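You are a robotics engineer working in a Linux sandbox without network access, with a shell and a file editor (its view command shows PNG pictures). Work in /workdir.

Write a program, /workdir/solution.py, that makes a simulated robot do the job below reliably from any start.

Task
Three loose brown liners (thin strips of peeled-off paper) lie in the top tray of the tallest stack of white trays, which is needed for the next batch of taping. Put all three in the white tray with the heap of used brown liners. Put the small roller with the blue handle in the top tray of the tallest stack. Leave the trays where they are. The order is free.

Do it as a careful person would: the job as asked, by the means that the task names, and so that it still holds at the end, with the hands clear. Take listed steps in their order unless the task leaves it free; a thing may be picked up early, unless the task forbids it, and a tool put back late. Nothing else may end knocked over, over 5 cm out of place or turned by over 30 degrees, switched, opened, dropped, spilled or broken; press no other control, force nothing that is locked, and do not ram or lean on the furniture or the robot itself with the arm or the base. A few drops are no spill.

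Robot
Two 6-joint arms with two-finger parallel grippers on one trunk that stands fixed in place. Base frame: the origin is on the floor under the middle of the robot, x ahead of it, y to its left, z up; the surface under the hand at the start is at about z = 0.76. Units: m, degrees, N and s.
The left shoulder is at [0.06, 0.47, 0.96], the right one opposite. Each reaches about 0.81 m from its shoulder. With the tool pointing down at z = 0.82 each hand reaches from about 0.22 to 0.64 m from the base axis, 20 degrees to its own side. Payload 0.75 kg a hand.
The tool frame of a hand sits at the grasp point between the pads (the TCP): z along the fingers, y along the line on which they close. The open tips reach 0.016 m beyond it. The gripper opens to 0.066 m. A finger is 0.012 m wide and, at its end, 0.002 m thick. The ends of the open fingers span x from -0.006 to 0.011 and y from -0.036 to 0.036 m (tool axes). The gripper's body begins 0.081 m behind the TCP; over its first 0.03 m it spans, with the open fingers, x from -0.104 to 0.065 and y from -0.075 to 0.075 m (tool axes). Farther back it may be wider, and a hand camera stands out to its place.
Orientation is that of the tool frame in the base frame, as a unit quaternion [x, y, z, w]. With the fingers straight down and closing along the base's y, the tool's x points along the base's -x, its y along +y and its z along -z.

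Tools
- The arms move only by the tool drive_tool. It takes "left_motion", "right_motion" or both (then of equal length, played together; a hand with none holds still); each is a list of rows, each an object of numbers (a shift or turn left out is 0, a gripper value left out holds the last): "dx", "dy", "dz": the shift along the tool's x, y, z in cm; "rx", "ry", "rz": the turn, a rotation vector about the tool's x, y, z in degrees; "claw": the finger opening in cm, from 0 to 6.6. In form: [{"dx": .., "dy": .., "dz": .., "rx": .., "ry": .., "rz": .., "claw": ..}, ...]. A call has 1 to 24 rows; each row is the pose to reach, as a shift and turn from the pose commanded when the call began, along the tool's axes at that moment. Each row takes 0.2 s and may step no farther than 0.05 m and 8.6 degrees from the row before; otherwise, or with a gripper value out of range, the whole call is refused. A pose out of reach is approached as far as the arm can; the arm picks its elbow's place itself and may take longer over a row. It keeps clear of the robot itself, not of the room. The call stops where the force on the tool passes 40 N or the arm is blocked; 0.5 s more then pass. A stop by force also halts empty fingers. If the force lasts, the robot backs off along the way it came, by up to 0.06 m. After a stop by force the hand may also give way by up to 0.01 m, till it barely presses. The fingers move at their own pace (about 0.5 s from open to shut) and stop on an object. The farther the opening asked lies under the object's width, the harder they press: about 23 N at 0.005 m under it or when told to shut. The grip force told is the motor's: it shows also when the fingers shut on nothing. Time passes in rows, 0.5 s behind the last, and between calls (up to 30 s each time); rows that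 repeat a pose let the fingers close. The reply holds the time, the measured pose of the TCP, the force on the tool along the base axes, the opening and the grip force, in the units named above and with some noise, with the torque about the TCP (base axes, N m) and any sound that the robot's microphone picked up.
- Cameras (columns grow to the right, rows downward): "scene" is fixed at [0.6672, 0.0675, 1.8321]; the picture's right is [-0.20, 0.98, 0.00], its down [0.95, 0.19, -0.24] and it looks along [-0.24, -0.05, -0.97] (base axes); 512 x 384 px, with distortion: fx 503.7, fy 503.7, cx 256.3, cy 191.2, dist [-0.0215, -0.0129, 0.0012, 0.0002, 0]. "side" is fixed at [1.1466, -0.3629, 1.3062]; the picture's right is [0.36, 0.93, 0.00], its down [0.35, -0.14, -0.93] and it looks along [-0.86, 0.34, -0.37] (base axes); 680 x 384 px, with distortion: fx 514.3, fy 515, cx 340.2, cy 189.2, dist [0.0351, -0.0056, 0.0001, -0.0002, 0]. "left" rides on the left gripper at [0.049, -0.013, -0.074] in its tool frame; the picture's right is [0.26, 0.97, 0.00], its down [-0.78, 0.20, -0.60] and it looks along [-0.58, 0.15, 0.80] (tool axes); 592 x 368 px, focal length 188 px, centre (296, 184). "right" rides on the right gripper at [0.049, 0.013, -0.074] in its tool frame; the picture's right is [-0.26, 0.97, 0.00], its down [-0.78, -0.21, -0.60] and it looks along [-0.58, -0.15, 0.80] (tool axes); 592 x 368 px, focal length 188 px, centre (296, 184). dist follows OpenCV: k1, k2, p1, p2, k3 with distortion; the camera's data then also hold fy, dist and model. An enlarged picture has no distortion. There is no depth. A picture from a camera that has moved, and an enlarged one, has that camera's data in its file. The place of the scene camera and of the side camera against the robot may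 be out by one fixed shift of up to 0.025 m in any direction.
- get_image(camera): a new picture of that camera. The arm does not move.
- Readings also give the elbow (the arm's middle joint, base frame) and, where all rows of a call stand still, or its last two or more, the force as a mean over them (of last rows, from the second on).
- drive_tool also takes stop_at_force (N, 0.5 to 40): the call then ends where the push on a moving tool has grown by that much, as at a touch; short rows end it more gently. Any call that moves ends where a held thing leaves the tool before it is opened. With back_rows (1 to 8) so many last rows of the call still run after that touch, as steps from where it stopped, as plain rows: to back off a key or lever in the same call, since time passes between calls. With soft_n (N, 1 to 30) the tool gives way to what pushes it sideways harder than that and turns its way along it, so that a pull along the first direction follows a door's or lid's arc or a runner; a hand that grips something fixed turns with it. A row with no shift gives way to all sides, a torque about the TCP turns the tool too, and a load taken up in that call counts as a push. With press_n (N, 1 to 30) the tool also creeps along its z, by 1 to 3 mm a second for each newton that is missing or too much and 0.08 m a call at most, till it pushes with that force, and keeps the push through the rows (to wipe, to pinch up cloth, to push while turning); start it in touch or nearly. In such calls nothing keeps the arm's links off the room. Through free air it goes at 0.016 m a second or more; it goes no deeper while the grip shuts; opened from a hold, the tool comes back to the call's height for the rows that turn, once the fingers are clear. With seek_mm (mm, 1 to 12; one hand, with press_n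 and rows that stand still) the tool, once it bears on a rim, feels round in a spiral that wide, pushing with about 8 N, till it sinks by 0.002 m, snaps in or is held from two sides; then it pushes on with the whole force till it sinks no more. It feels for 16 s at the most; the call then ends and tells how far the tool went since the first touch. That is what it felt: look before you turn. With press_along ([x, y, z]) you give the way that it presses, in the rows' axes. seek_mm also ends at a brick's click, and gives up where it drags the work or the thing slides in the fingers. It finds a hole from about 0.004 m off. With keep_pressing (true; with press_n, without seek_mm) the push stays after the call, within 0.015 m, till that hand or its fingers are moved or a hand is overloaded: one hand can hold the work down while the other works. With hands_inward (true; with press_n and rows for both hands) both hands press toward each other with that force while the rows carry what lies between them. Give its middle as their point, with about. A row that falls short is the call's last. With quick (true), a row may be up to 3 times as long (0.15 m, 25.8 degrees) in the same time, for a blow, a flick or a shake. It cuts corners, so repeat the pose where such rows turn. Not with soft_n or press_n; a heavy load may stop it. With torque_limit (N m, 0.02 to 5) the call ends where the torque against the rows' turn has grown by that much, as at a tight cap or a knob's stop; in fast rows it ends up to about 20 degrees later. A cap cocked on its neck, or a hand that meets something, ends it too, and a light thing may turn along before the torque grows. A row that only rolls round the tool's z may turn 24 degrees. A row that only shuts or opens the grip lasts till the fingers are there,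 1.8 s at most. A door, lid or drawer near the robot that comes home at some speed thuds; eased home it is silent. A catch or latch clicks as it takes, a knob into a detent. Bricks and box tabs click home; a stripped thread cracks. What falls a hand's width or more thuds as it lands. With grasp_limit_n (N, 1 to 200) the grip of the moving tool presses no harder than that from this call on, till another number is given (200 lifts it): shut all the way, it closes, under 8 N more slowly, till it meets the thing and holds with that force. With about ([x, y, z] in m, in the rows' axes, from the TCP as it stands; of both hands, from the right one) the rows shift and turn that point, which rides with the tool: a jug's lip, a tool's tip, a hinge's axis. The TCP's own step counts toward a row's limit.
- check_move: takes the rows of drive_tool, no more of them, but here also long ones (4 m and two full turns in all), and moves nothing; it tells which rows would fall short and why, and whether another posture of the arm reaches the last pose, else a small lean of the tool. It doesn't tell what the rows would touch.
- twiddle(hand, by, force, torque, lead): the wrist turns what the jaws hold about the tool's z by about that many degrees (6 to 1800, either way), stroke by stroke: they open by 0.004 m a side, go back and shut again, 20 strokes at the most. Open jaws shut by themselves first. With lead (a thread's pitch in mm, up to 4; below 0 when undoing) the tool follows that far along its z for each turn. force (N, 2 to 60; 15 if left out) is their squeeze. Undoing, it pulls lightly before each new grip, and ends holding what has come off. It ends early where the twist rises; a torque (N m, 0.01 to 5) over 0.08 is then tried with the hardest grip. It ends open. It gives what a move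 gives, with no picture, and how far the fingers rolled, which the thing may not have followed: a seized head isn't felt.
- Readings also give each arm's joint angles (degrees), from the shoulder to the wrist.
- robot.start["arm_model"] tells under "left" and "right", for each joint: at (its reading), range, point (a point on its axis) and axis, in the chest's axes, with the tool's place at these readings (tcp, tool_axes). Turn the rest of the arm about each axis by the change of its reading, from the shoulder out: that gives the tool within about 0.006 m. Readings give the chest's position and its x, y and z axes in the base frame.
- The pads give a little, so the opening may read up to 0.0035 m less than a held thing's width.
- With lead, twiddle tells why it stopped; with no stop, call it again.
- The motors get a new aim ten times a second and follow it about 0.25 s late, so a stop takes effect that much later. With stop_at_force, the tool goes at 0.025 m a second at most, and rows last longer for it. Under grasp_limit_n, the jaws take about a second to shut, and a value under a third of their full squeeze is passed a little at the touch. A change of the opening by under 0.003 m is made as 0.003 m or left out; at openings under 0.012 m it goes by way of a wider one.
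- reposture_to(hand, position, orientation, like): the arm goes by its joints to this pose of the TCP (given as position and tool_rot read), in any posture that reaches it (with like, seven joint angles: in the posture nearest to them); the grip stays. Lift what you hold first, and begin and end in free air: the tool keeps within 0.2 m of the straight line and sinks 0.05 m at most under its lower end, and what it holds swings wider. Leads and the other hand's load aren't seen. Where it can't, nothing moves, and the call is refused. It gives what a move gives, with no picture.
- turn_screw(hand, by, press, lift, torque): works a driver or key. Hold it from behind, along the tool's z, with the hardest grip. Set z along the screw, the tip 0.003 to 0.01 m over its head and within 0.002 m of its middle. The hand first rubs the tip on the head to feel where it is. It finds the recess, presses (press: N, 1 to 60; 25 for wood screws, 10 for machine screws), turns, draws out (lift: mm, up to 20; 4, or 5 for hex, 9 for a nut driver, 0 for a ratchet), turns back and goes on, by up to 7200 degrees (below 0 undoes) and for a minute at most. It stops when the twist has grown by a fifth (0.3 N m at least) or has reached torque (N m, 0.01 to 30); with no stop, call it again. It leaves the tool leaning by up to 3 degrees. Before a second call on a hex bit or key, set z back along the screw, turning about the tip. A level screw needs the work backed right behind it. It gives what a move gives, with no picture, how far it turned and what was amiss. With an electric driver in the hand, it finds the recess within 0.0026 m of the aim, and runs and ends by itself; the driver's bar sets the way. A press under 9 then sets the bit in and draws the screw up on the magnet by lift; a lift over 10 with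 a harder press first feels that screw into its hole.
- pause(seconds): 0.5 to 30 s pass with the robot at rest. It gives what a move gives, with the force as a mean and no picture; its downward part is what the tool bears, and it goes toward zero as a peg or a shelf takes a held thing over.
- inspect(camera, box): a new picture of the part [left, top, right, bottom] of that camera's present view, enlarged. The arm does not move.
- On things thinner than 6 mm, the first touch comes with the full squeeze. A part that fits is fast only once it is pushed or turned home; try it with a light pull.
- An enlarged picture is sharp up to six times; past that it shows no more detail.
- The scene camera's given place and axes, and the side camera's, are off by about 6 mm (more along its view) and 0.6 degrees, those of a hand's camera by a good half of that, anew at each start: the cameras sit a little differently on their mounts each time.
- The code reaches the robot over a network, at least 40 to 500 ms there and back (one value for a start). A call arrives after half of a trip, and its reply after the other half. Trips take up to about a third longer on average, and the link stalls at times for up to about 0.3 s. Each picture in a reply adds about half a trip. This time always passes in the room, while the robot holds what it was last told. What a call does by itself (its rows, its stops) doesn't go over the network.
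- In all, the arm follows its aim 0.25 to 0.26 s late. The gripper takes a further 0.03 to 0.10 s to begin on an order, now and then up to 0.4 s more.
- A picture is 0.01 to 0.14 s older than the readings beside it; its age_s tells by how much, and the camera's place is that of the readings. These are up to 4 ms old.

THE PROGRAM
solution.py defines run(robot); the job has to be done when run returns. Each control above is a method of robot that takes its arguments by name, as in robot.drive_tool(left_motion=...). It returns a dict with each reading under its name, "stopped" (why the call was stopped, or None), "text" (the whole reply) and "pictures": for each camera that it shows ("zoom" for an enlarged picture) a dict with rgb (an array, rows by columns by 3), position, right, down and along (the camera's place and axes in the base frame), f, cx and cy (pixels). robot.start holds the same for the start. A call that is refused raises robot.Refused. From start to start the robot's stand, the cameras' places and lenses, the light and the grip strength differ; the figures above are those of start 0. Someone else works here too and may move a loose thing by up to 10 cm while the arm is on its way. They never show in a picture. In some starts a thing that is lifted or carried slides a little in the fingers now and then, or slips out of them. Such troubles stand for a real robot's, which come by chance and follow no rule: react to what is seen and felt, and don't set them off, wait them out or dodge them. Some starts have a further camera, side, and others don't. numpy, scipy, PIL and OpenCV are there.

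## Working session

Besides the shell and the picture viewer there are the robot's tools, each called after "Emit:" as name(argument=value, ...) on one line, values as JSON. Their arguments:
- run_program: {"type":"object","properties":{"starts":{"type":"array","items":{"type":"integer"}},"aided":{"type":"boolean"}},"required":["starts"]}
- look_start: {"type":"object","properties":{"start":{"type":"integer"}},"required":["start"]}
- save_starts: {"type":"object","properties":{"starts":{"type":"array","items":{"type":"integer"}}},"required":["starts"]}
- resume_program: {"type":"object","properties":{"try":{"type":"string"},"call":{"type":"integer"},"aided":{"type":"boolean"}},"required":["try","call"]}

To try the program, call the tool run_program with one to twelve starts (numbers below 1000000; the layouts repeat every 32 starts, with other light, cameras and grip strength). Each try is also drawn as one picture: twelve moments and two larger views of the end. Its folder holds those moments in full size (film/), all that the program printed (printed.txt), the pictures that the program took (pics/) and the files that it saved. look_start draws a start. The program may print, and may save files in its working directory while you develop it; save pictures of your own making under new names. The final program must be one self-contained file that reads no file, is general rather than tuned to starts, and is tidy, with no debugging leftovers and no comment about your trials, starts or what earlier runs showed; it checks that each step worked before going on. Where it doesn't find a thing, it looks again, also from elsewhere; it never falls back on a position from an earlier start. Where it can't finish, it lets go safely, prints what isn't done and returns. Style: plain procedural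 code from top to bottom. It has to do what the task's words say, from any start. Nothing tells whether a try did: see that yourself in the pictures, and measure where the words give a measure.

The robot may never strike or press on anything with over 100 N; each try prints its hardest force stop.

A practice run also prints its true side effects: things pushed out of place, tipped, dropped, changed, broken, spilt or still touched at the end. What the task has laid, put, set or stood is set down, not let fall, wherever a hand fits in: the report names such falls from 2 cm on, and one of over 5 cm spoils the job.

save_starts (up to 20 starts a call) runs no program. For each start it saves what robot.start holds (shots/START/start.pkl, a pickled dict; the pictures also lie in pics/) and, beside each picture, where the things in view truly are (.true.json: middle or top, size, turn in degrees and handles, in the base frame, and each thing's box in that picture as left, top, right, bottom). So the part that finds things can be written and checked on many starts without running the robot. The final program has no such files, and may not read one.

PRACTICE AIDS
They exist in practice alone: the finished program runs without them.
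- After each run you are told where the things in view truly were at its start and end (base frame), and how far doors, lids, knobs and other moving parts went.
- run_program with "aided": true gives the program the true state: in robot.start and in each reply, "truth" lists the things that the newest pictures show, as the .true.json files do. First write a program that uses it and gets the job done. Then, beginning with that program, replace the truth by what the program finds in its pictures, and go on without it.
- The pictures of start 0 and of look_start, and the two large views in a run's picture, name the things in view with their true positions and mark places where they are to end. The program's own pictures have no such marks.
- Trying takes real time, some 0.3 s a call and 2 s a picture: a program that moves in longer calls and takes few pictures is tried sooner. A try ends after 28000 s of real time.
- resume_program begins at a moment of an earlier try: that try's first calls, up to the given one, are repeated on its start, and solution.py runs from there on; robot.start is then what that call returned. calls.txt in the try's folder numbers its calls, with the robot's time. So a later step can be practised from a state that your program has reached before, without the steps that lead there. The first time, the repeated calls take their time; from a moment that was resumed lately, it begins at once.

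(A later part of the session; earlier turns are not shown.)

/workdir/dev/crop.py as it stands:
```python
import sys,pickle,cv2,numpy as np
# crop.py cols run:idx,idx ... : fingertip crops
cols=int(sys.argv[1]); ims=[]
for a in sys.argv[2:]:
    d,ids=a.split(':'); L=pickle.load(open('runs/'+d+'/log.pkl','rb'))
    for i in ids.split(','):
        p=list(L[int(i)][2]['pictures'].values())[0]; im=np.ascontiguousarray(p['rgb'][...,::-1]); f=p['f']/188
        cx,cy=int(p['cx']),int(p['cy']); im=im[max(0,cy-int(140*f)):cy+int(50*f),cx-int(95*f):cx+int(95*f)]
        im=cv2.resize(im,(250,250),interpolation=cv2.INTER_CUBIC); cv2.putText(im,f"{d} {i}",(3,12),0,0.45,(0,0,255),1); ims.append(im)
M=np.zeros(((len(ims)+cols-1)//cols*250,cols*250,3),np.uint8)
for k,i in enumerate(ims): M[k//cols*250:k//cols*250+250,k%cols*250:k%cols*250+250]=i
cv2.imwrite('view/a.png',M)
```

Emit:
run_program(starts=[4,8,14,16,17,18,19,38])

```text
start 4: the program ran to its end; ended at 247 s after 150 calls; force stops 2, the hardest at 40 N; side effects: none; picture: runs/019_start4/film.png
truly, at the start (base frame, m): used liner middle [0.441, 0.021, 0.92], its own corners [[0.459, 0.043, 0.922], [0.413, 0.017, 0.92], [0.424, -0.002, 0.92], [0.469, 0.024, 0.922]], 100% lying open; liner tray middle [0.541, 0.293, 0.768], turned -95.0 degrees; used liner middle [0.599, -0.002, 0.921], its own corners [[0.558, 0.029, 0.919], [0.622, -0.046, 0.926], [0.639, -0.032, 0.926], [0.575, 0.043, 0.919]], 100% lying open; used liner middle [0.434, -0.069, 0.921], its own corners [[0.432, -0.035, 0.92], [0.414, -0.096, 0.924], [0.435, -0.102, 0.924], [0.453, -0.041, 0.92]], 100% lying open; tape roller middle [0.424, -0.314, 0.811], turned -95.0 degrees; work tray middle [0.519, -0.028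, 0.925], turned -96.0 degrees; battery tray middle [0.518, -0.028, 0.912], turned -96.0 degrees; battery tray middle [0.519, -0.028, 0.899], turned -97.0 degrees; piece of clear film middle [0.384, 0.164, 0.767], its own corners [[0.365, 0.145, 0.763], [0.398, 0.148, 0.761], [0.403, 0.175, 0.76], [0.388, 0.163, 0.761]], 56% lying open; battery tray middle [0.52, -0.028, 0.886], turned -97.0 degrees; battery tray middle [0.52, -0.028, 0.873], turned -97.0 degrees; battery tray middle [0.52, -0.028, 0.86], turned -97.0 degrees; battery tray middle [0.519, -0.028, 0.847], turned -97.0 degrees; battery tray middle [0.52, -0.028, 0.834], turned -97.0 degrees; battery tray middle [0.521, -0.028, 0.821], turned -97.0 degrees; battery tray middle [0.52, -0.028, 0.808], turned -97.0 degrees
truly, at the end (base frame, m): used liner middle [0.462, 0.333, 0.768], its own corners [[0.486, 0.333, 0.773], [0.444, 0.351, 0.765], [0.441, 0.347, 0.763], [0.478, 0.313, 0.772]], 58% lying open; liner tray middle [0.54, 0.293, 0.768], turned -95.0 degrees; used liner middle [0.43, 0.286, 0.773], its own corners [[0.388, 0.305, 0.763], [0.444, 0.272, 0.798], [0.46, 0.285, 0.792], [0.403, 0.321, 0.766]], 62% lying open; used liner middle [0.437, 0.253, 0.772], its own corners [[0.412, 0.254, 0.787], [0.45, 0.239, 0.777], [0.456, 0.259, 0.78], [0.408, 0.254, 0.766]], 36% lying open; tape roller middle [0.431, -0.011, 0.928], turned -96.0 degrees; work tray middle [0.523, -0.028, 0.924], turned -97.0 degrees; swollen battery pack middle [0.483, -0.57, 0.765], turned -3.0 degrees; laid tape strip middle [0.537, -0.533, 0.766], turned -3.0 degrees
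truly, parts that move: roller wheel turns from 0 (shut) to 360 (open) degrees: -0 at the start, -1.5 to 8.1 on the way, 7.9 at the end; left margin of the part-used tape sheet turns from 0 (shut) to 90 (open) degrees: -0 at the start, -0 to -0 on the way, -0 at the end

start 8: the program ran to its end; ended at 242 s after 140 calls; force stops 0; side effects: none; picture: runs/019_start8/film.png
truly, at the start (base frame, m): used liner middle [0.392, 0.011, 0.92], its own corners [[0.409, 0.033, 0.922], [0.363, 0.007, 0.92], [0.374, -0.012, 0.92], [0.42, 0.014, 0.922]], 100% lying open; liner tray middle [0.492, 0.283, 0.768], turned -95.0 degrees; used liner middle [0.549, -0.012, 0.921], its own corners [[0.509, 0.019, 0.919], [0.572, -0.057, 0.926], [0.589, -0.043, 0.926], [0.525, 0.033, 0.919]], 100% lying open; used liner middle [0.384, -0.079, 0.921], its own corners [[0.382, -0.045, 0.92], [0.364, -0.106, 0.924], [0.385, -0.112, 0.924], [0.404, -0.051, 0.92]], 100% lying open; tape roller middle [0.373, -0.324, 0.811], turned -95.0 degrees; work tray middle [0.469, -0.038, 0.925], turned -97.0 degrees; battery tray middle [0.468, -0.038, 0.912], turned -97.0 degrees; battery tray middle [0.469, -0.038, 0.899], turned -97.0 degrees; battery tray middle [0.47, -0.038, 0.886], turned -97.0 degrees; battery tray middle [0.471, -0.038, 0.873], turned -97.0 degrees; battery tray middle [0.47, -0.038, 0.86], turned -97.0 degrees; battery tray middle [0.469, -0.038, 0.847], turned -97.0 degrees; battery tray middle [0.47, -0.038, 0.834], turned -97.0 degrees; piece of clear film middle [0.335, 0.154, 0.767], its own corners [[0.316, 0.135, 0.763], [0.349, 0.138, 0.761], [0.353, 0.166, 0.76], [0.339, 0.154, 0.761]], 56% lying open; battery tray middle [0.471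, -0.039, 0.821], turned -97.0 degrees; battery tray middle [0.47, -0.039, 0.808], turned -97.0 degrees
truly, at the end (base frame, m): used liner middle [0.376, 0.289, 0.768], its own corners [[0.375, 0.315, 0.763], [0.371, 0.262, 0.763], [0.379, 0.262, 0.763], [0.381, 0.315, 0.764]], 45% lying open; liner tray middle [0.492, 0.283, 0.768], turned -95.0 degrees; used liner middle [0.421, 0.268, 0.771], its own corners [[0.427, 0.307, 0.791], [0.408, 0.222, 0.769], [0.429, 0.221, 0.763], [0.442, 0.305, 0.775]], 76% lying open; used liner middle [0.421, 0.344, 0.767], its own corners [[0.39, 0.347, 0.763], [0.449, 0.327, 0.763], [0.454, 0.349, 0.763], [0.391, 0.351, 0.763]], 82% lying open; tape roller middle [0.369, -0.036, 0.928], turned -99.0 degrees; work tray middle [0.466, -0.038, 0.925], turned -97.0 degrees; swollen battery pack middle [0.432, -0.58, 0.765], turned -3.0 degrees; laid tape strip middle [0.486, -0.543, 0.766], turned -3.0 degrees; large tray middle [0.564, 0.648, 0.795], turned -92.0 degrees; side tray middle [0.238, 0.844, 0.698], turned -8.0 degrees; large battery tray middle [0.563, 0.648, 0.781], turned -92.0 degrees; lead of pack b one one one middle [0.509, -0.521, 0.762], turned to -0.0 degrees (shut 0.0, open 90.0); large battery tray middle [0.562, 0.648, 0.768], turned -92.0 degrees; finished tray middle [0.449, -0.371, 0.807], turned -92.0 degrees; backing paper middle [0.466, 1.003, 0.862], its own corners [[0.522, 1.171, 0.815], [0.316, 0.891, 0.834], [0.404, 0.819, 0.869], [0.621, 1.102, 0.834]], 98% lying open
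truly, parts that move: roller wheel turns from 0 (shut) to 360 (open) degrees: -0 at the start, -5.4 to -0 on the way, -5.4 at the end; lead of pack b one zero two turns from 0 (shut) to 90 (open) degrees: -0.8 at the start, -0.8 to -0.8 on the way, -0.8 at the end; left margin of the part-used tape sheet turns from 0 (shut) to 90 (open) degrees: -0 at the start, -0 to -0 on the way, -0 at the end; lead of pack b one one one turns from 0 (shut) to 90 (open) degrees: -0 at the start, -0 to -0 on the way, -0 at the end

start 14: the program ran to its end; ended at 258 s after 141 calls; force stops 0; side effects: none; picture: runs/019_start14/film.png
truly, at the start (base frame, m): used liner middle [0.335, 0.033, 0.92], its own corners [[0.352, 0.056, 0.922], [0.307, 0.029, 0.92], [0.318, 0.01, 0.92], [0.363, 0.037, 0.922]], 100% lying open; liner tray middle [0.429, 0.308, 0.768], turned -94.0 degrees; used liner middle [0.493, 0.014, 0.921], its own corners [[0.452, 0.044, 0.919], [0.517, -0.03, 0.926], [0.534, -0.015, 0.926], [0.468, 0.059, 0.919]], 100% lying open; used liner middle [0.329, -0.056, 0.921], its own corners [[0.327, -0.022, 0.92], [0.31, -0.084, 0.924], [0.332, -0.089, 0.924], [0.349, -0.028, 0.92]], 100% lying open; tape roller middle [0.325, -0.302, 0.811], turned -93.0 degrees; work tray middle [0.414, -0.014, 0.925], turned -95.0 degrees; battery tray middle [0.413, -0.014, 0.912], turned -95.0 degrees; battery tray middle [0.414, -0.013, 0.899], turned -95.0 degrees; battery tray middle [0.415, -0.014, 0.886], turned -95.0 degrees; battery tray middle [0.415, -0.014, 0.873], turned -95.0 degrees; battery tray middle [0.415, -0.014, 0.86], turned -95.0 degrees; battery tray middle [0.414, -0.014, 0.847], turned -96.0 degrees; battery tray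 middle [0.415, -0.014, 0.834], turned -96.0 degrees; battery tray middle [0.416, -0.014, 0.821], turned -95.0 degrees; battery tray middle [0.415, -0.014, 0.808], turned -96.0 degrees; battery tray middle [0.414, -0.014, 0.795], turned -95.0 degrees
truly, at the end (base frame, m): used liner middle [0.334, 0.286, 0.768], its own corners [[0.354, 0.271, 0.772], [0.328, 0.311, 0.765], [0.324, 0.31, 0.764], [0.335, 0.26, 0.77]], 64% lying open; liner tray middle [0.429, 0.308, 0.768], turned -94.0 degrees; used liner middle [0.355, 0.319, 0.767], its own corners [[0.364, 0.369, 0.768], [0.327, 0.281, 0.781], [0.347, 0.271, 0.777], [0.384, 0.36, 0.766]], 100% lying open; used liner middle [0.296, 0.34, 0.773], its own corners [[0.287, 0.364, 0.767], [0.279, 0.331, 0.772], [0.293, 0.325, 0.788], [0.296, 0.36, 0.787]], 41% lying open; tape roller middle [0.313, -0.006, 0.928], turned -95.0 degrees; work tray middle [0.411, -0.014, 0.925], turned -95.0 degrees; swollen battery pack middle [0.39, -0.556, 0.765], turned -1.0 degrees; large tray middle [0.492, 0.674, 0.795], turned -91.0 degrees; laid tape strip middle [0.443, -0.518, 0.766], turned -1.0 degrees; large battery tray middle [0.491, 0.675, 0.781], turned -91.0 degrees; laid tape strip middle [0.412, 0.935, 0.86], turned -95.0 degrees; large battery tray middle [0.49, 0.675, 0.768], turned -91.0 degrees; lead of pack b one one one middle [0.466, -0.495, 0.762], turned to -0.0 degrees (shut 0.0, open 90.0); plain battery pack middle [0.378, 0.991, 0.857], turned -95.0 degrees; finished tray middle [0.402, -0.347, 0.807], turned -90.0 degrees; side tray middle [0.16, 0.863, 0.698], turned -7.0 degrees
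truly, parts that move: lead of pack b one one one turns from 0 (shut) to 90 (open) degrees: -0 at the start, -0 to -0 on the way, -0 at the end; roller wheel turns from 0 (shut) to 360 (open) degrees: -0 at the start, -0.9 to 0.2 on the way, 0.2 at the end; left margin of the part-used tape sheet turns from 0 (shut) to 90 (open) degrees: -0 at the start, -0 to -0 on the way, -0 at the end

start 16: the program ran to its end; ended at 364 s after 221 calls; force stops 0; side effects: none; picture: runs/019_start16/film.png
truly, at the start (base frame, m): used liner middle [0.391, 0.032, 0.92], its own corners [[0.406, 0.056, 0.922], [0.363, 0.025, 0.92], [0.376, 0.007, 0.92], [0.419, 0.038, 0.922]], 100% lying open; liner tray middle [0.463, 0.313, 0.768], turned -89.0 degrees; used liner middle [0.55, 0.026, 0.921], its own corners [[0.507, 0.052, 0.919], [0.578, -0.016, 0.926], [0.594, 0.0, 0.926], [0.522, 0.068, 0.919]], 100% lying open; used liner middle [0.393, -0.058, 0.921], its own corners [[0.388, -0.025, 0.92], [0.376, -0.087, 0.924], [0.398, -0.091, 0.924], [0.41, -0.029, 0.92]], 100% lying open; tape roller middle [0.408, -0.303, 0.811], turned -89.0 degrees; work tray middle [0.474, -0.009, 0.925], turned -91.0 degrees; battery tray middle [0.473, -0.009, 0.912], turned -91.0 degrees; battery tray middle [0.474, -0.009, 0.899], turned -91.0 degrees; battery tray middle [0.475, -0.009, 0.886], turned -91.0 degrees; battery tray middle [0.475, -0.009, 0.873], turned -91.0 degrees; battery tray middle [0.475, -0.009, 0.86], turned -91.0 degrees; battery tray middle [0.474, -0.009, 0.847], turned -91.0 degrees; battery tray middle [0.475, -0.009, 0.834], turned -91.0 degrees; battery tray middle [0.476, -0.009, 0.821], turned -91.0 degrees; battery tray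 middle [0.475, -0.009, 0.808], turned -91.0 degrees; battery tray middle [0.474, -0.009, 0.795], turned -91.0 degrees
truly, at the end (base frame, m): used liner middle [0.382, 0.301, 0.765], its own corners [[0.407, 0.288, 0.77], [0.374, 0.326, 0.768], [0.357, 0.314, 0.765], [0.392, 0.274, 0.767]], 99% lying open; liner tray middle [0.462, 0.313, 0.768], turned -89.0 degrees; used liner middle [0.422, 0.349, 0.773], its own corners [[0.42, 0.388, 0.777], [0.449, 0.342, 0.784], [0.45, 0.336, 0.763], [0.424, 0.385, 0.763]], 53% lying open; used liner middle [0.383, 0.254, 0.765], its own corners [[0.352, 0.249, 0.766], [0.409, 0.235, 0.768], [0.415, 0.257, 0.771], [0.353, 0.269, 0.764]], 96% lying open; tape roller middle [0.387, 0.006, 0.928], turned -89.0 degrees; work tray middle [0.483, -0.01, 0.925], turned -90.0 degrees; lead of pack b one zero two middle [0.419, 0.914, 0.856], turned to -0.8 degrees (shut 0.0, open 90.0); laid tape strip middle [0.396, 0.937, 0.86], turned -91.0 degrees; large tray middle [0.496, 0.683, 0.795], turned -86.0 degrees; large battery tray middle [0.495, 0.684, 0.781], turned -86.0 degrees; large battery tray middle [0.494, 0.684, 0.768], turned -86.0 degrees; plain battery pack middle [0.357, 0.989, 0.857], turned -91.0 degrees; swollen battery pack middle [0.494, -0.552, 0.765], turned 3.0 degrees; side tray middle [0.15, 0.844, 0.698], turned -2.0 degrees; backing paper middle [0.36, 1.026, 0.862], its own corners [[0.399, 1.199, 0.815], [0.223, 0.899, 0.834], [0.318, 0.837, 0.869], [0.504, 1.141, 0.834]], 98% lying open; left tray middle [0.464, 0.976, 0.859], turned -91.0 degrees
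truly, parts that move: lead of pack b one zero two turns from 0 (shut) to 90 (open) degrees: -0.8 at the start, -0.8 to -0.8 on the way, -0.8 at the end; roller wheel turns from 0 (shut) to 360 (open) degrees: -0 at the start, -1.2 to 1.5 on the way, -0.4 at the end; left margin of the part-used tape sheet turns from 0 (shut) to 90 (open) degrees: -0 at the start, -0 to -0 on the way, -0 at the end

start 17: the program ran to its end; ended at 511 s after 324 calls; force stops 0; side effects: none; picture: runs/019_start17/film.png
truly, at the start (base frame, m): used liner middle [0.336, 0.017, 0.92], its own corners [[0.351, 0.041, 0.922], [0.308, 0.011, 0.92], [0.32, -0.007, 0.92], [0.364, 0.023, 0.922]], 100% lying open; liner tray middle [0.41, 0.297, 0.768], turned -90.0 degrees; used liner middle [0.495, 0.009, 0.921], its own corners [[0.451, 0.036, 0.919], [0.522, -0.033, 0.926], [0.538, -0.018, 0.926], [0.467, 0.052, 0.919]], 100% lying open; used liner middle [0.336, -0.073, 0.921], its own corners [[0.332, -0.04, 0.92], [0.319, -0.102, 0.924], [0.341, -0.106, 0.924], [0.353, -0.044, 0.92]], 100% lying open; tape roller middle [0.349, -0.318, 0.811], turned -89.0 degrees; work tray middle [0.418, -0.025, 0.925], turned -91.0 degrees; battery tray middle [0.417, -0.025, 0.912], turned -91.0 degrees; battery tray middle [0.418, -0.025, 0.899], turned -91.0 degrees; battery tray middle [0.418, -0.025, 0.886], turned -91.0 degrees; battery tray middle [0.419, -0.025, 0.873], turned -91.0 degrees; battery tray middle [0.418, -0.025, 0.86], turned -91.0 degrees; battery tray middle [0.418, -0.025, 0.847], turned -92.0 degrees; battery tray middle [0.418, -0.025, 0.834], turned -92.0 degrees; battery tray middle [0.419, -0.025, 0.821], turned -91.0 degrees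; battery tray middle [0.418, -0.025, 0.808], turned -92.0 degrees; battery tray middle [0.418, -0.025, 0.795], turned -91.0 degrees
truly, at the end (base frame, m): used liner middle [0.332, 0.308, 0.768], its own corners [[0.31, 0.324, 0.765], [0.347, 0.286, 0.763], [0.354, 0.292, 0.763], [0.316, 0.329, 0.763]], 44% lying open; liner tray middle [0.409, 0.298, 0.768], turned -90.0 degrees; used liner middle [0.354, 0.311, 0.775], its own corners [[0.33, 0.318, 0.801], [0.36, 0.274, 0.771], [0.38, 0.283, 0.775], [0.349, 0.307, 0.798]], 70% lying open; used liner middle [0.333, 0.231, 0.766], its own corners [[0.301, 0.236, 0.77], [0.356, 0.208, 0.768], [0.365, 0.227, 0.77], [0.311, 0.252, 0.775]], 100% lying open; tape roller middle [0.322, -0.022, 0.928], turned -93.0 degrees; work tray middle [0.421, -0.027, 0.924], turned -91.0 degrees; large tray middle [0.447, 0.667, 0.795], turned -87.0 degrees; large battery tray middle [0.447, 0.668, 0.781], turned -87.0 degrees; laid tape strip middle [0.35, 0.922, 0.86], turned -91.0 degrees; large battery tray middle [0.446, 0.668, 0.768], turned -87.0 degrees; swollen battery pack middle [0.431, -0.568, 0.765], turned 3.0 degrees; plain battery pack middle [0.312, 0.975, 0.857], turned -91.0 degrees; laid tape strip middle [0.482, -0.526, 0.766], turned 3.0 degrees; left tray middle [0.419, 0.96, 0.859], turned -91.0 degrees; battery tray middle [0.419, 0.96, 0.846], turned -91.0 degrees; backing paper middle [0.316, 1.011, 0.862], its own corners [[0.356, 1.184, 0.815], [0.177, 0.886, 0.834], [0.272, 0.823, 0.869], [0.461, 1.125, 0.834]], 98% lying open
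truly, parts that move: lead of pack b one zero two turns from 0 (shut) to 90 (open) degrees: -0.8 at the start, -0.8 to -0.8 on the way, -0.8 at the end; roller wheel turns from 0 (shut) to 360 (open) degrees: -0 at the start, -4 to 1.4 on the way, -3.5 at the end; lead of pack b one one one turns from 0 (shut) to 90 (open) degrees: -0 at the start, -0 to -0 on the way, -0 at the end; left margin of the part-used tape sheet turns from 0 (shut) to 90 (open) degrees: -0 at the start, -0 to -0 on the way, -0 at the end

start 18: the program ran to its end; ended at 308 s after 186 calls; force stops 0; side effects: none; picture: runs/019_start18/film.png
truly, at the start (base frame, m): used liner middle [0.364, 0.033, 0.92], its own corners [[0.381, 0.055, 0.922], [0.335, 0.029, 0.92], [0.346, 0.01, 0.92], [0.392, 0.036, 0.922]], 100% lying open; liner tray middle [0.464, 0.305, 0.768], turned -95.0 degrees; used liner middle [0.521, 0.01, 0.921], its own corners [[0.48, 0.041, 0.919], [0.544, -0.035, 0.926], [0.561, -0.02, 0.926], [0.497, 0.055, 0.919]], 100% lying open; used liner middle [0.356, -0.057, 0.921], its own corners [[0.355, -0.023, 0.92], [0.336, -0.084, 0.924], [0.357, -0.09, 0.924], [0.376, -0.029, 0.92]], 100% lying open; tape roller middle [0.345, -0.302, 0.811], turned -95.0 degrees; work tray middle [0.441, -0.017, 0.925], turned -97.0 degrees; battery tray middle [0.44, -0.016, 0.912], turned -97.0 degrees; battery tray middle [0.441, -0.016, 0.899], turned -97.0 degrees; battery tray middle [0.442, -0.016, 0.886], turned -97.0 degrees; battery tray middle [0.443, -0.016, 0.873], turned -97.0 degrees; battery tray middle [0.442, -0.016, 0.86], turned -97.0 degrees; battery tray middle [0.441, -0.016, 0.847], turned -97.0 degrees; battery tray middle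 [0.442, -0.016, 0.834], turned -97.0 degrees; battery tray middle [0.443, -0.017, 0.821], turned -97.0 degrees; battery tray middle [0.442, -0.017, 0.808], turned -97.0 degrees; battery tray middle [0.441, -0.016, 0.795], turned -97.0 degrees
truly, at the end (base frame, m): used liner middle [0.383, 0.366, 0.766], its own corners [[0.358, 0.36, 0.773], [0.404, 0.351, 0.769], [0.411, 0.369, 0.766], [0.36, 0.382, 0.771]], 94% lying open; liner tray middle [0.464, 0.305, 0.768], turned -95.0 degrees; used liner middle [0.391, 0.319, 0.77], its own corners [[0.393, 0.369, 0.767], [0.367, 0.277, 0.778], [0.385, 0.269, 0.77], [0.412, 0.363, 0.763]], 83% lying open; used liner middle [0.375, 0.288, 0.769], its own corners [[0.347, 0.302, 0.771], [0.392, 0.265, 0.776], [0.406, 0.281, 0.771], [0.354, 0.31, 0.77]], 72% lying open; tape roller middle [0.349, -0.009, 0.928], turned -96.0 degrees; work tray middle [0.44, -0.018, 0.925], turned -96.0 degrees; swollen battery pack middle [0.404, -0.558, 0.765], turned -3.0 degrees; laid tape strip middle [0.458, -0.521, 0.766], turned -3.0 degrees; lead of pack b one zero two middle [0.483, 0.908, 0.856], turned to -0.8 degrees (shut 0.0, open 90.0); laid tape strip middle [0.463, 0.933, 0.86], turned -97.0 degrees; large tray middle [0.535, 0.67, 0.795], turned -92.0 degrees; large battery tray middle [0.535, 0.67, 0.781], turned -92.0 degrees; lead of pack b one one one middle [0.481, -0.499, 0.762], turned to -0.0 degrees (shut 0.0, open 90.0); large battery tray middle [0.534, 0.671, 0.768], turned -92.0 degrees; plain battery pack middle [0.429, 0.989, 0.857], turned -97.0 degrees; side tray middle [0.209, 0.866, 0.698], turned -8.0 degrees
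truly, parts that move: roller wheel turns from 0 (shut) to 360 (open) degrees: -0 at the start, -0 to 6.8 on the way, 1.6 at the end; lead of pack b one zero two turns from 0 (shut) to 90 (open) degrees: -0.8 at the start, -0.8 to -0.8 on the way, -0.8 at the end; left margin of the part-used tape sheet turns from 0 (shut) to 90 (open) degrees: -0 at the start, -0 to -0 on the way, -0 at the end; lead of pack b one one one turns from 0 (shut) to 90 (open) degrees: -0 at the start, -0 to -0 on the way, -0 at the end

start 19: the program ran to its end; ended at 249 s after 154 calls; force stops 0; side effects: none; picture: runs/019_start19/film.png
truly, at the start (base frame, m): used liner middle [0.39, 0.022, 0.92], its own corners [[0.406, 0.045, 0.922], [0.362, 0.016, 0.92], [0.373, -0.002, 0.92], [0.418, 0.026, 0.922]], 100% lying open; liner tray middle [0.473, 0.3, 0.768], turned -92.0 degrees; used liner middle [0.548, 0.009, 0.921], its own corners [[0.506, 0.037, 0.919], [0.574, -0.034, 0.926], [0.59, -0.019, 0.926], [0.522, 0.052, 0.919]], 100% lying open; used liner middle [0.388, -0.068, 0.921], its own corners [[0.384, -0.035, 0.92], [0.37, -0.096, 0.924], [0.391, -0.101, 0.924], [0.406, -0.04, 0.92]], 100% lying open; tape roller middle [0.392, -0.314, 0.811], turned -91.0 degrees; work tray middle [0.471, -0.023, 0.925], turned -93.0 degrees; battery tray middle [0.469, -0.023, 0.912], turned -93.0 degrees; battery tray middle [0.47, -0.022, 0.899], turned -93.0 degrees; battery tray middle [0.471, -0.022, 0.886], turned -93.0 degrees; battery tray middle [0.472, -0.022, 0.873], turned -93.0 degrees; battery tray middle [0.471, -0.022, 0.86], turned -93.0 degrees; battery tray middle [0.47, -0.022, 0.847], turned -93.0 degrees; battery tray middle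 [0.471, -0.023, 0.834], turned -93.0 degrees; piece of clear film middle [0.324, 0.161, 0.767], its own corners [[0.306, 0.141, 0.763], [0.339, 0.146, 0.761], [0.342, 0.174, 0.76], [0.328, 0.161, 0.761]], 56% lying open; battery tray middle [0.472, -0.023, 0.821], turned -93.0 degrees; battery tray middle [0.471, -0.023, 0.808], turned -93.0 degrees
truly, at the end (base frame, m): used liner middle [0.391, 0.37, 0.769], its own corners [[0.412, 0.381, 0.771], [0.367, 0.375, 0.763], [0.366, 0.366, 0.763], [0.403, 0.366, 0.782]], 42% lying open; liner tray middle [0.473, 0.3, 0.768], turned -92.0 degrees; used liner middle [0.416, 0.311, 0.774], its own corners [[0.398, 0.351, 0.774], [0.45, 0.292, 0.787], [0.451, 0.295, 0.765], [0.415, 0.345, 0.763]], 51% lying open; used liner middle [0.395, 0.273, 0.77], its own corners [[0.371, 0.289, 0.768], [0.408, 0.256, 0.789], [0.419, 0.274, 0.783], [0.379, 0.293, 0.763]], 57% lying open; tape roller middle [0.366, -0.011, 0.929], turned -93.0 degrees; work tray middle [0.467, -0.024, 0.925], turned -93.0 degrees; swollen battery pack middle [0.467, -0.565, 0.765], turned 1.0 degrees; large tray middle [0.522, 0.668, 0.795], turned -89.0 degrees; large battery tray middle [0.521, 0.669, 0.781], turned -89.0 degrees; large battery tray middle [0.52, 0.669, 0.768], turned -89.0 degrees; laid tape strip middle [0.518, -0.525, 0.766], turned 1.0 degrees; side tray middle [0.184, 0.844, 0.698], turned -5.0 degrees
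truly, parts that move: lead of pack b one zero two turns from 0 (shut) to 90 (open) degrees: -0.8 at the start, -0.8 to -0.8 on the way, -0.8 at the end; roller wheel turns from 0 (shut) to 360 (open) degrees: -0 at the start, -0 to 7.6 on the way, 7.4 at the end; left margin of the part-used tape sheet turns from 0 (shut) to 90 (open) degrees: -0 at the start, -0 to -0 on the way, -0 at the end

start 38: the program ran to its end; ended at 481 s after 287 calls; force stops 0; side effects: none; picture: runs/019_start38/film.png
truly, at the start (base frame, m): used liner middle [0.397, -0.073, 0.92], its own corners [[0.413, -0.05, 0.922], [0.369, -0.078, 0.92], [0.38, -0.097, 0.92], [0.425, -0.069, 0.922]], 100% lying open; liner tray middle [0.482, 0.204, 0.768], turned -92.0 degrees; used liner middle [0.555, -0.087, 0.921], its own corners [[0.513, -0.058, 0.919], [0.581, -0.13, 0.926], [0.597, -0.115, 0.926], [0.529, -0.043, 0.919]], 100% lying open; used liner middle [0.394, -0.163, 0.921], its own corners [[0.391, -0.129, 0.92], [0.376, -0.191, 0.924], [0.397, -0.196, 0.924], [0.412, -0.134, 0.92]], 100% lying open; tape roller middle [0.397, -0.409, 0.811], turned -92.0 degrees; work tray middle [0.477, -0.118, 0.925], turned -93.0 degrees; battery tray middle [0.476, -0.118, 0.912], turned -93.0 degrees; battery tray middle [0.477, -0.118, 0.899], turned -94.0 degrees; battery tray middle [0.478, -0.118, 0.886], turned -94.0 degrees; battery tray middle [0.479, -0.118, 0.873], turned -94.0 degrees; battery tray middle [0.478, -0.118, 0.86], turned -94.0 degrees; battery tray middle [0.477, -0.118, 0.847], turned -94.0 degrees; battery tray middle [0.478, -0.118, 0.834], turned -94.0 degrees; battery tray middle [0.479, -0.118, 0.821], turned -94.0 degrees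; battery tray middle [0.478, -0.118, 0.808], turned -94.0 degrees; battery tray middle [0.477, -0.118, 0.795], turned -93.0 degrees
truly, at the end (base frame, m): used liner middle [0.41, 0.192, 0.768], its own corners [[0.428, 0.176, 0.766], [0.41, 0.208, 0.78], [0.407, 0.213, 0.764], [0.409, 0.166, 0.766]], 78% lying open; liner tray middle [0.482, 0.204, 0.768], turned -92.0 degrees; used liner middle [0.416, 0.201, 0.766], its own corners [[0.452, 0.236, 0.774], [0.371, 0.181, 0.768], [0.383, 0.163, 0.768], [0.453, 0.227, 0.77]], 100% lying open; used liner middle [0.386, 0.168, 0.769], its own corners [[0.414, 0.173, 0.77], [0.374, 0.158, 0.766], [0.369, 0.157, 0.763], [0.413, 0.173, 0.766]], 54% lying open; tape roller middle [0.38, -0.117, 0.928], turned -97.0 degrees; work tray middle [0.481, -0.119, 0.925], turned -94.0 degrees; laid tape strip middle [0.445, 0.831, 0.86], turned -93.0 degrees; plain battery pack middle [0.409, 0.885, 0.857], turned -93.0 degrees; backing paper middle [0.414, 0.921, 0.862], its own corners [[0.461, 1.093, 0.815], [0.271, 0.801, 0.834], [0.363, 0.735, 0.869], [0.564, 1.03, 0.834]], 98% lying open; swollen battery pack middle [0.471, -0.661, 0.765], turned 0.0 degrees; side tray middle [0.196, 0.75, 0.698], turned -5.0 degrees; left tray middle [0.516, 0.866, 0.859], turned -93.0 degrees; battery tray middle [0.516, 0.866, 0.846], turned -94.0 degrees; large tray middle [0.533, 0.572, 0.795], turned -89.0 degrees; battery tray middle [0.515, 0.866, 0.833], turned -94.0 degrees; large battery tray middle [0.532, 0.573, 0.781], turned -89.0 degrees
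truly, parts that move: lead of pack b one zero two turns from 0 (shut) to 90 (open) degrees: -0.8 at the start, -0.8 to -0.8 on the way, -0.8 at the end; roller wheel turns from 0 (shut) to 360 (open) degrees: -0 at the start, -0 to 1.6 on the way, 1.6 at the end; left margin of the part-used tape sheet turns from 0 (shut) to 90 (open) degrees: -0 at the start, -0 to -0 on the way, -0 at the end
```

```bash
cd /workdir; python dev/sh2.py runs/019_* | cut -c1-230
```

```text
== runs/019_start14 
7 sur n3 td0.924 21 l (0.33,0.02 h-329 t0) gap2.0/0N td0.764 => N
45 sur n2 td0.924 57 l (0.48,0.01 h-48 t24) gap2.3/1N td0.766 => N
81 sur n1 td0.929 92 l (0.32,-0.06 h-106 t24) gap2.7/1N td0.764 => N
115 sur n0 td0.802 126 r (0.32,-0.30 h87 t0) gap15.7/28N td0.922 => T
141 sur n0 
== runs/019_start16 
7 sur n3 td0.919 20 l (0.40,0.05 h-325 t0) gap2.0/0N 23LEFT td0.919 => N
41 sur n3 td0.920 52 l (0.39,0.04 h-149 t0) gap2.2/0N 55LEFT td0.919 => N
72 sur n3 td0.919 82 l (0.40,0.07 h-329 t0) gap3.0/0N td0.763 => N
108 sur n2 td0.911 td0.909 130 l (0.56,0.03 h-44 t36) gap3.0/1N td0.765 => N
156 sur n1 td0.914 168 l (0.40,-0.05 h-101 t30) gap2.2/2N td0.765 => N
194 sur n0 td0.800 204 r (0.41,-0.28 h91 t16) gap15.5/33N td0.918 => T
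221 sur n0 
== runs/019_start17 
7 sur n3 td0.917 17 l (0.34,0.03 h-144 t0) gap2.7/0N td0.762 => N
38 sur n2 td0.918 48 l (0.50,0.01 h-44 t27) gap2.3/2N 51LEFT td0.917 => N
69 sur n2 td0.917 td0.917 88 l (0.48,0.04 h-53 t21) STOP@89:left gap2.3/1N td0.759 => N
112 sur n1 td0.913 122 l (0.34,-0.08 h-102 t24) gap2.7/0N td0.763 => N
145 sur n1 td0.915 td0.915 166 l (0.33,-0.07 h-84 t21) gap2.0/0N td0.762 => N
190 sur n1 td0.916 td0.916 208 l (0.31,-0.06 h-79 t15) gap1.6/0N td0.763 => N
232 sur n1 td0.917 243 l (0.31,-0.08 h-58 t18) gap1.6/0N 246LEFT td0.917 => N
263 sur n1 td0.917 274 l (0.30,-0.06 h-69 t12) gap2.3/1N td0.763 => N
298 sur n0 td0.802 309 r (0.35,-0.31 h91 t0) gap16.4/22N td0.918 => T
324 sur n0 
== runs/019_start18 
8 sur n3 td0.919 21 l (0.37,0.03 h-330 t0) gap2.9/2N STOP@23:left 25LEFT td0.918 => N
44 sur n3 td0.919 56 l (0.35,0.04 h-149 t0) gap2.7/2N STOP@58:left td0.764 => N
84 sur n2 td0.915 96 l (0.36,-0.06 h-107 t27) gap2.7/2N td0.762 => N
122 sur n1 td0.914 133 l (0.53,0.01 h-49 t30) gap2.7/1N td0.763 => N
159 sur n0 td0.802 169 r (0.35,-0.29 h85 t8) gap15.5/25N td0.921 => T
186 sur n0 
== runs/019_start19 
7 sur n3 td0.917 17 l (0.40,0.04 h-327 t0) gap2.4/0N td0.762 => N
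43 sur n2 td0.915 56 l (0.55,0.02 h-47 t36) gap2.6/0N td0.760 => N
81 sur n1 td0.911 93 l (0.39,-0.07 h-104 t36) STOP@94:left gap2.9/0N td0.762 => N
117 sur n0 td0.803 td0.804 137 r (0.39,-0.30 h89 t8) gap15.1/33N td0.923 => T
154 sur n0 
== runs/019_start38 
6 sur n3 td0.920 17 l (0.54,-0.06 h-46 t45) gap2.2/1N td0.755 => N
44 sur n2 td0.906 NOMATCH 57 l None => N
65 sur n2 td0.922 74 r (0.40,-0.16 h77 t0) gap2.0/0N td0.921 => N
94 sur n1 td0.925 td0.924 116 l (0.38,-0.08 h-19 t36) gap2.8/3N STOP@118:left td0.754 => N
141 sur n1 shift[-0.047, 0.0] NOMATCH 148 l None => N
155 sur n1 shift[-0.042, 0.001] shift[-0.07, 0.023] td0.912 shift[-0.077, 0.03] NOMATCH 172 l None => N
179 sur n1 shift[-0.047, 0.0] NOMATCH 186 l None => N
193 sur n1 td0.921 203 r (0.36,-0.08 h88 t0) gap3.2/3N STOP@205:left td0.922 => N
227 sur n1 td0.923 238 l (0.40,-0.10 h-31 t36) gap2.9/2N td0.764 => N
263 sur n0 td0.802 272 r (0.40,-0.41 h89 t0) gap16.0/22N td0.921 => T
287 sur n0 
== runs/019_start4 
7 sur n3 td0.915 td0.917 28 l (0.44,0.02 h20 t27) gap2.2/2N td0.763 => N
53 sur n2 td0.922 63 l (0.44,-0.07 h-91 t36) gap3.0/4N STOP@68:left td0.762 => N
88 sur n1 td0.921 98 l (0.60,-0.01 h-45 t45) gap3.0/1N td0.761 => N
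120 sur n0 td0.801 131 r (0.43,-0.31 h86 t16) gap16.2/33N STOP@136:row 2 (right hand): the force on the tool passed its limit at 40 N (the readings are from  STOP@137:row 2 (right hand): the force on the tool passed its limit at 4
150 sur n0 
== runs/019_start8 
8 sur n3 td0.913 19 l (0.55,-0.03 h-49 t36) STOP@20:left gap2.3/1N td0.757 => N
44 sur n2 shift[0.001, 0.023] shift[-0.001, 0.026] td0.907 57 l (0.39,-0.09 h-107 t36) gap2.6/1N td0.764 => N
80 sur n1 td0.916 91 l (0.39,0.01 h-150 t-6) gap2.6/0N td0.762 => N
114 sur n0 td0.803 123 r (0.38,-0.32 h86 t8) gap16.5/33N td0.922 => T
140 sur n0 
```

```bash
cd /workdir && grep -E "^(1[1-9][0-9]|2[0-9][0-9]) (survey|match|left_behind|straddle)" runs/019_start17/out.txt | sed -E 's/trays \(.*\) liners/liners/' | cut -c1-210 | head -50; python dev/crop.py 5 019_start17:122,125,166,169,208,211,243,246,274,277
```

```text
112 survey ( scene 0) -> True t 174.2 shift [-0.003 -0.013  0.009] liners (<paper [ 0.342 -0.076] z0.918 n1569>) roller <handle [ 0.358 -0.292] z0.817 n1288> heap 14833
116 match ( <paper [ 0.342 -0.076] z0.918 n1569> 0.9175 [0. 0.] 0.0500) -> [-0.001 0.013] 
118 match ( <paper [ 0.342 -0.076] z0.918 n1569> 0.9175 [-0.001 0.013] 0.0300) -> [-0.003 0.011] 
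122 match ( <paper [ 0.342 -0.076] z0.918 n1569> 0.9131 [-0.003 0.011] 0.0350) -> [-0.007 0.006] 
122 straddle ( left <paper [ 0.342 -0.076] z0.918 n1569>  4.2000) -> [ 0.342 -0.076 0.918 -101.853 24. ] 
125 left_behind ( left <paper [ 0.342 -0.076] z0.918 n1569> [ 0.34 -0.065 0.913 -101.68 23.859]) -> False 
145 survey ( scene 0) -> True t 227.3 shift [-0.004 -0.011  0.009] liners (<paper [ 0.329 -0.068] z0.924 n1553>) roller <handle [ 0.356 -0.29 ] z0.817 n1293> heap 15423
149 match ( <paper [ 0.329 -0.068] z0.924 n1553> 0.9244 [0. 0.] 0.0500) -> [-0.001 0.012] 
151 match ( <paper [ 0.329 -0.068] z0.924 n1553> 0.9244 [-0.001 0.012] 0.0300) -> [-0.004 0.012] 
156 match ( <paper [ 0.329 -0.068] z0.924 n1553> 0.9151 [-0.004 0.012] 0.0350) -> [-0.006 0.001] 
160 match ( <paper [ 0.329 -0.068] z0.924 n1553> 0.9151 [-0.006 0.001] 0.0300) -> [-0.003 0.004] 
166 match ( <paper [ 0.329 -0.068] z0.924 n1553> 0.9150 [-0.003 0.004] 0.0350) -> [-0.006 0.001] 
166 straddle ( left <paper [ 0.329 -0.068] z0.924 n1553>  4.2000) -> [ 0.329 -0.068 0.924 -84.406 21. ] 
169 left_behind ( left <paper [ 0.329 -0.068] z0.924 n1553> [ 0.327 -0.066 0.915 -84.154 23.592]) -> False 
190 survey ( scene 0) -> True t 297.3 shift [-0.005 -0.01   0.009] liners (<paper [ 0.31  -0.065] z0.924 n1557>) roller <handle [ 0.355 -0.289] z0.816 n1292> heap 15424
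194 match ( <paper [ 0.31  -0.065] z0.924 n1557> 0.9243 [0. 0.] 0.0500) -> [-0.001 0.01 ] 
197 match ( <paper [ 0.31  -0.065] z0.924 n1557> 0.9243 [-0.001 0.01 ] 0.0300) -> [-0.004 0.009] 
201 match ( <paper [ 0.31  -0.065] z0.924 n1557> 0.9161 [-0.004 0.009] 0.0350) -> [-0.005 0.001] 
204 match ( <paper [ 0.31  -0.065] z0.924 n1557> 0.9161 [-0.005 0.001] 0.0300) -> [-0.003 0.003] 
208 match ( <paper [ 0.31  -0.065] z0.924 n1557> 0.9159 [-0.003 0.003] 0.0350) -> [-0.005 0. ] 
208 straddle ( left <paper [ 0.31  -0.065] z0.924 n1557>  4.2000) -> [ 0.309 -0.056 0.924 -79.186 15. ] 
211 left_behind ( left <paper [ 0.31  -0.065] z0.924 n1557> [ 0.306 -0.055 0.916 -78.88 16.696]) -> False 
232 survey ( scene 0) -> True t 360.6 shift [-0.007 -0.01   0.007] liners (<paper [ 0.3   -0.066] z0.922 n1565>) roller <handle [ 0.353 -0.289] z0.815 n1288> heap 15468
236 match ( <paper [ 0.3   -0.066] z0.922 n1565> 0.9223 [0. 0.] 0.0500) -> [-0.001 0.005] 
238 match ( <paper [ 0.3   -0.066] z0.922 n1565> 0.9223 [-0.001 0.005] 0.0300) -> [-0.004 0.004] 
243 match ( <paper [ 0.3   -0.066] z0.922 n1565> 0.9175 [-0.004 0.004] 0.0350) -> [-0.003 0. ] 
243 straddle ( left <paper [ 0.3   -0.066] z0.922 n1565>  4.2000) -> [ 0.307 -0.078 0.922 -57.947 18. ] 
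246 match ( <paper [ 0.3   -0.066] z0.922 n1565> 0.9175 [ 0.007 -0.01 ] 0.0500) -> [-0.003 0.013] 
246 left_behind ( left <paper [ 0.3   -0.066] z0.922 n1565> [ 0.306 -0.076 0.917 -57.905 20.277]) -> True 
263 survey ( scene 0) -> True t 408.7 shift [-0.008 -0.01   0.005] liners (<paper [ 0.296 -0.057] z0.920 n1572>) roller <handle [ 0.352 -0.29 ] z0.812 n1290> heap 15423
267 match ( <paper [ 0.296 -0.057] z0.920 n1572> 0.9203 [0. 0.] 0.0500) -> [0.002 0.005] 
270 match ( <paper [ 0.296 -0.057] z0.920 n1572> 0.9203 [0.002 0.005] 0.0300) -> [0. 0.005] 
274 match ( <paper [ 0.296 -0.057] z0.920 n1572> 0.9166 [0. 0.005] 0.0350) -> [-0.001 0. ] 
274 straddle ( left <paper [ 0.296 -0.057] z0.920 n1572>  4.2000) -> [ 0.298 -0.062 0.92 -68.794 12. ] 
277 left_behind ( left <paper [ 0.296 -0.057] z0.920 n1572> [ 0.301 -0.056 0.917 -68.595 12.234]) -> False 
298 survey ( scene 0) -> True t 463.9 shift [-0.009 -0.01   0.004] liners () roller <handle [ 0.351 -0.29 ] z0.811 n1299> heap 17022
```

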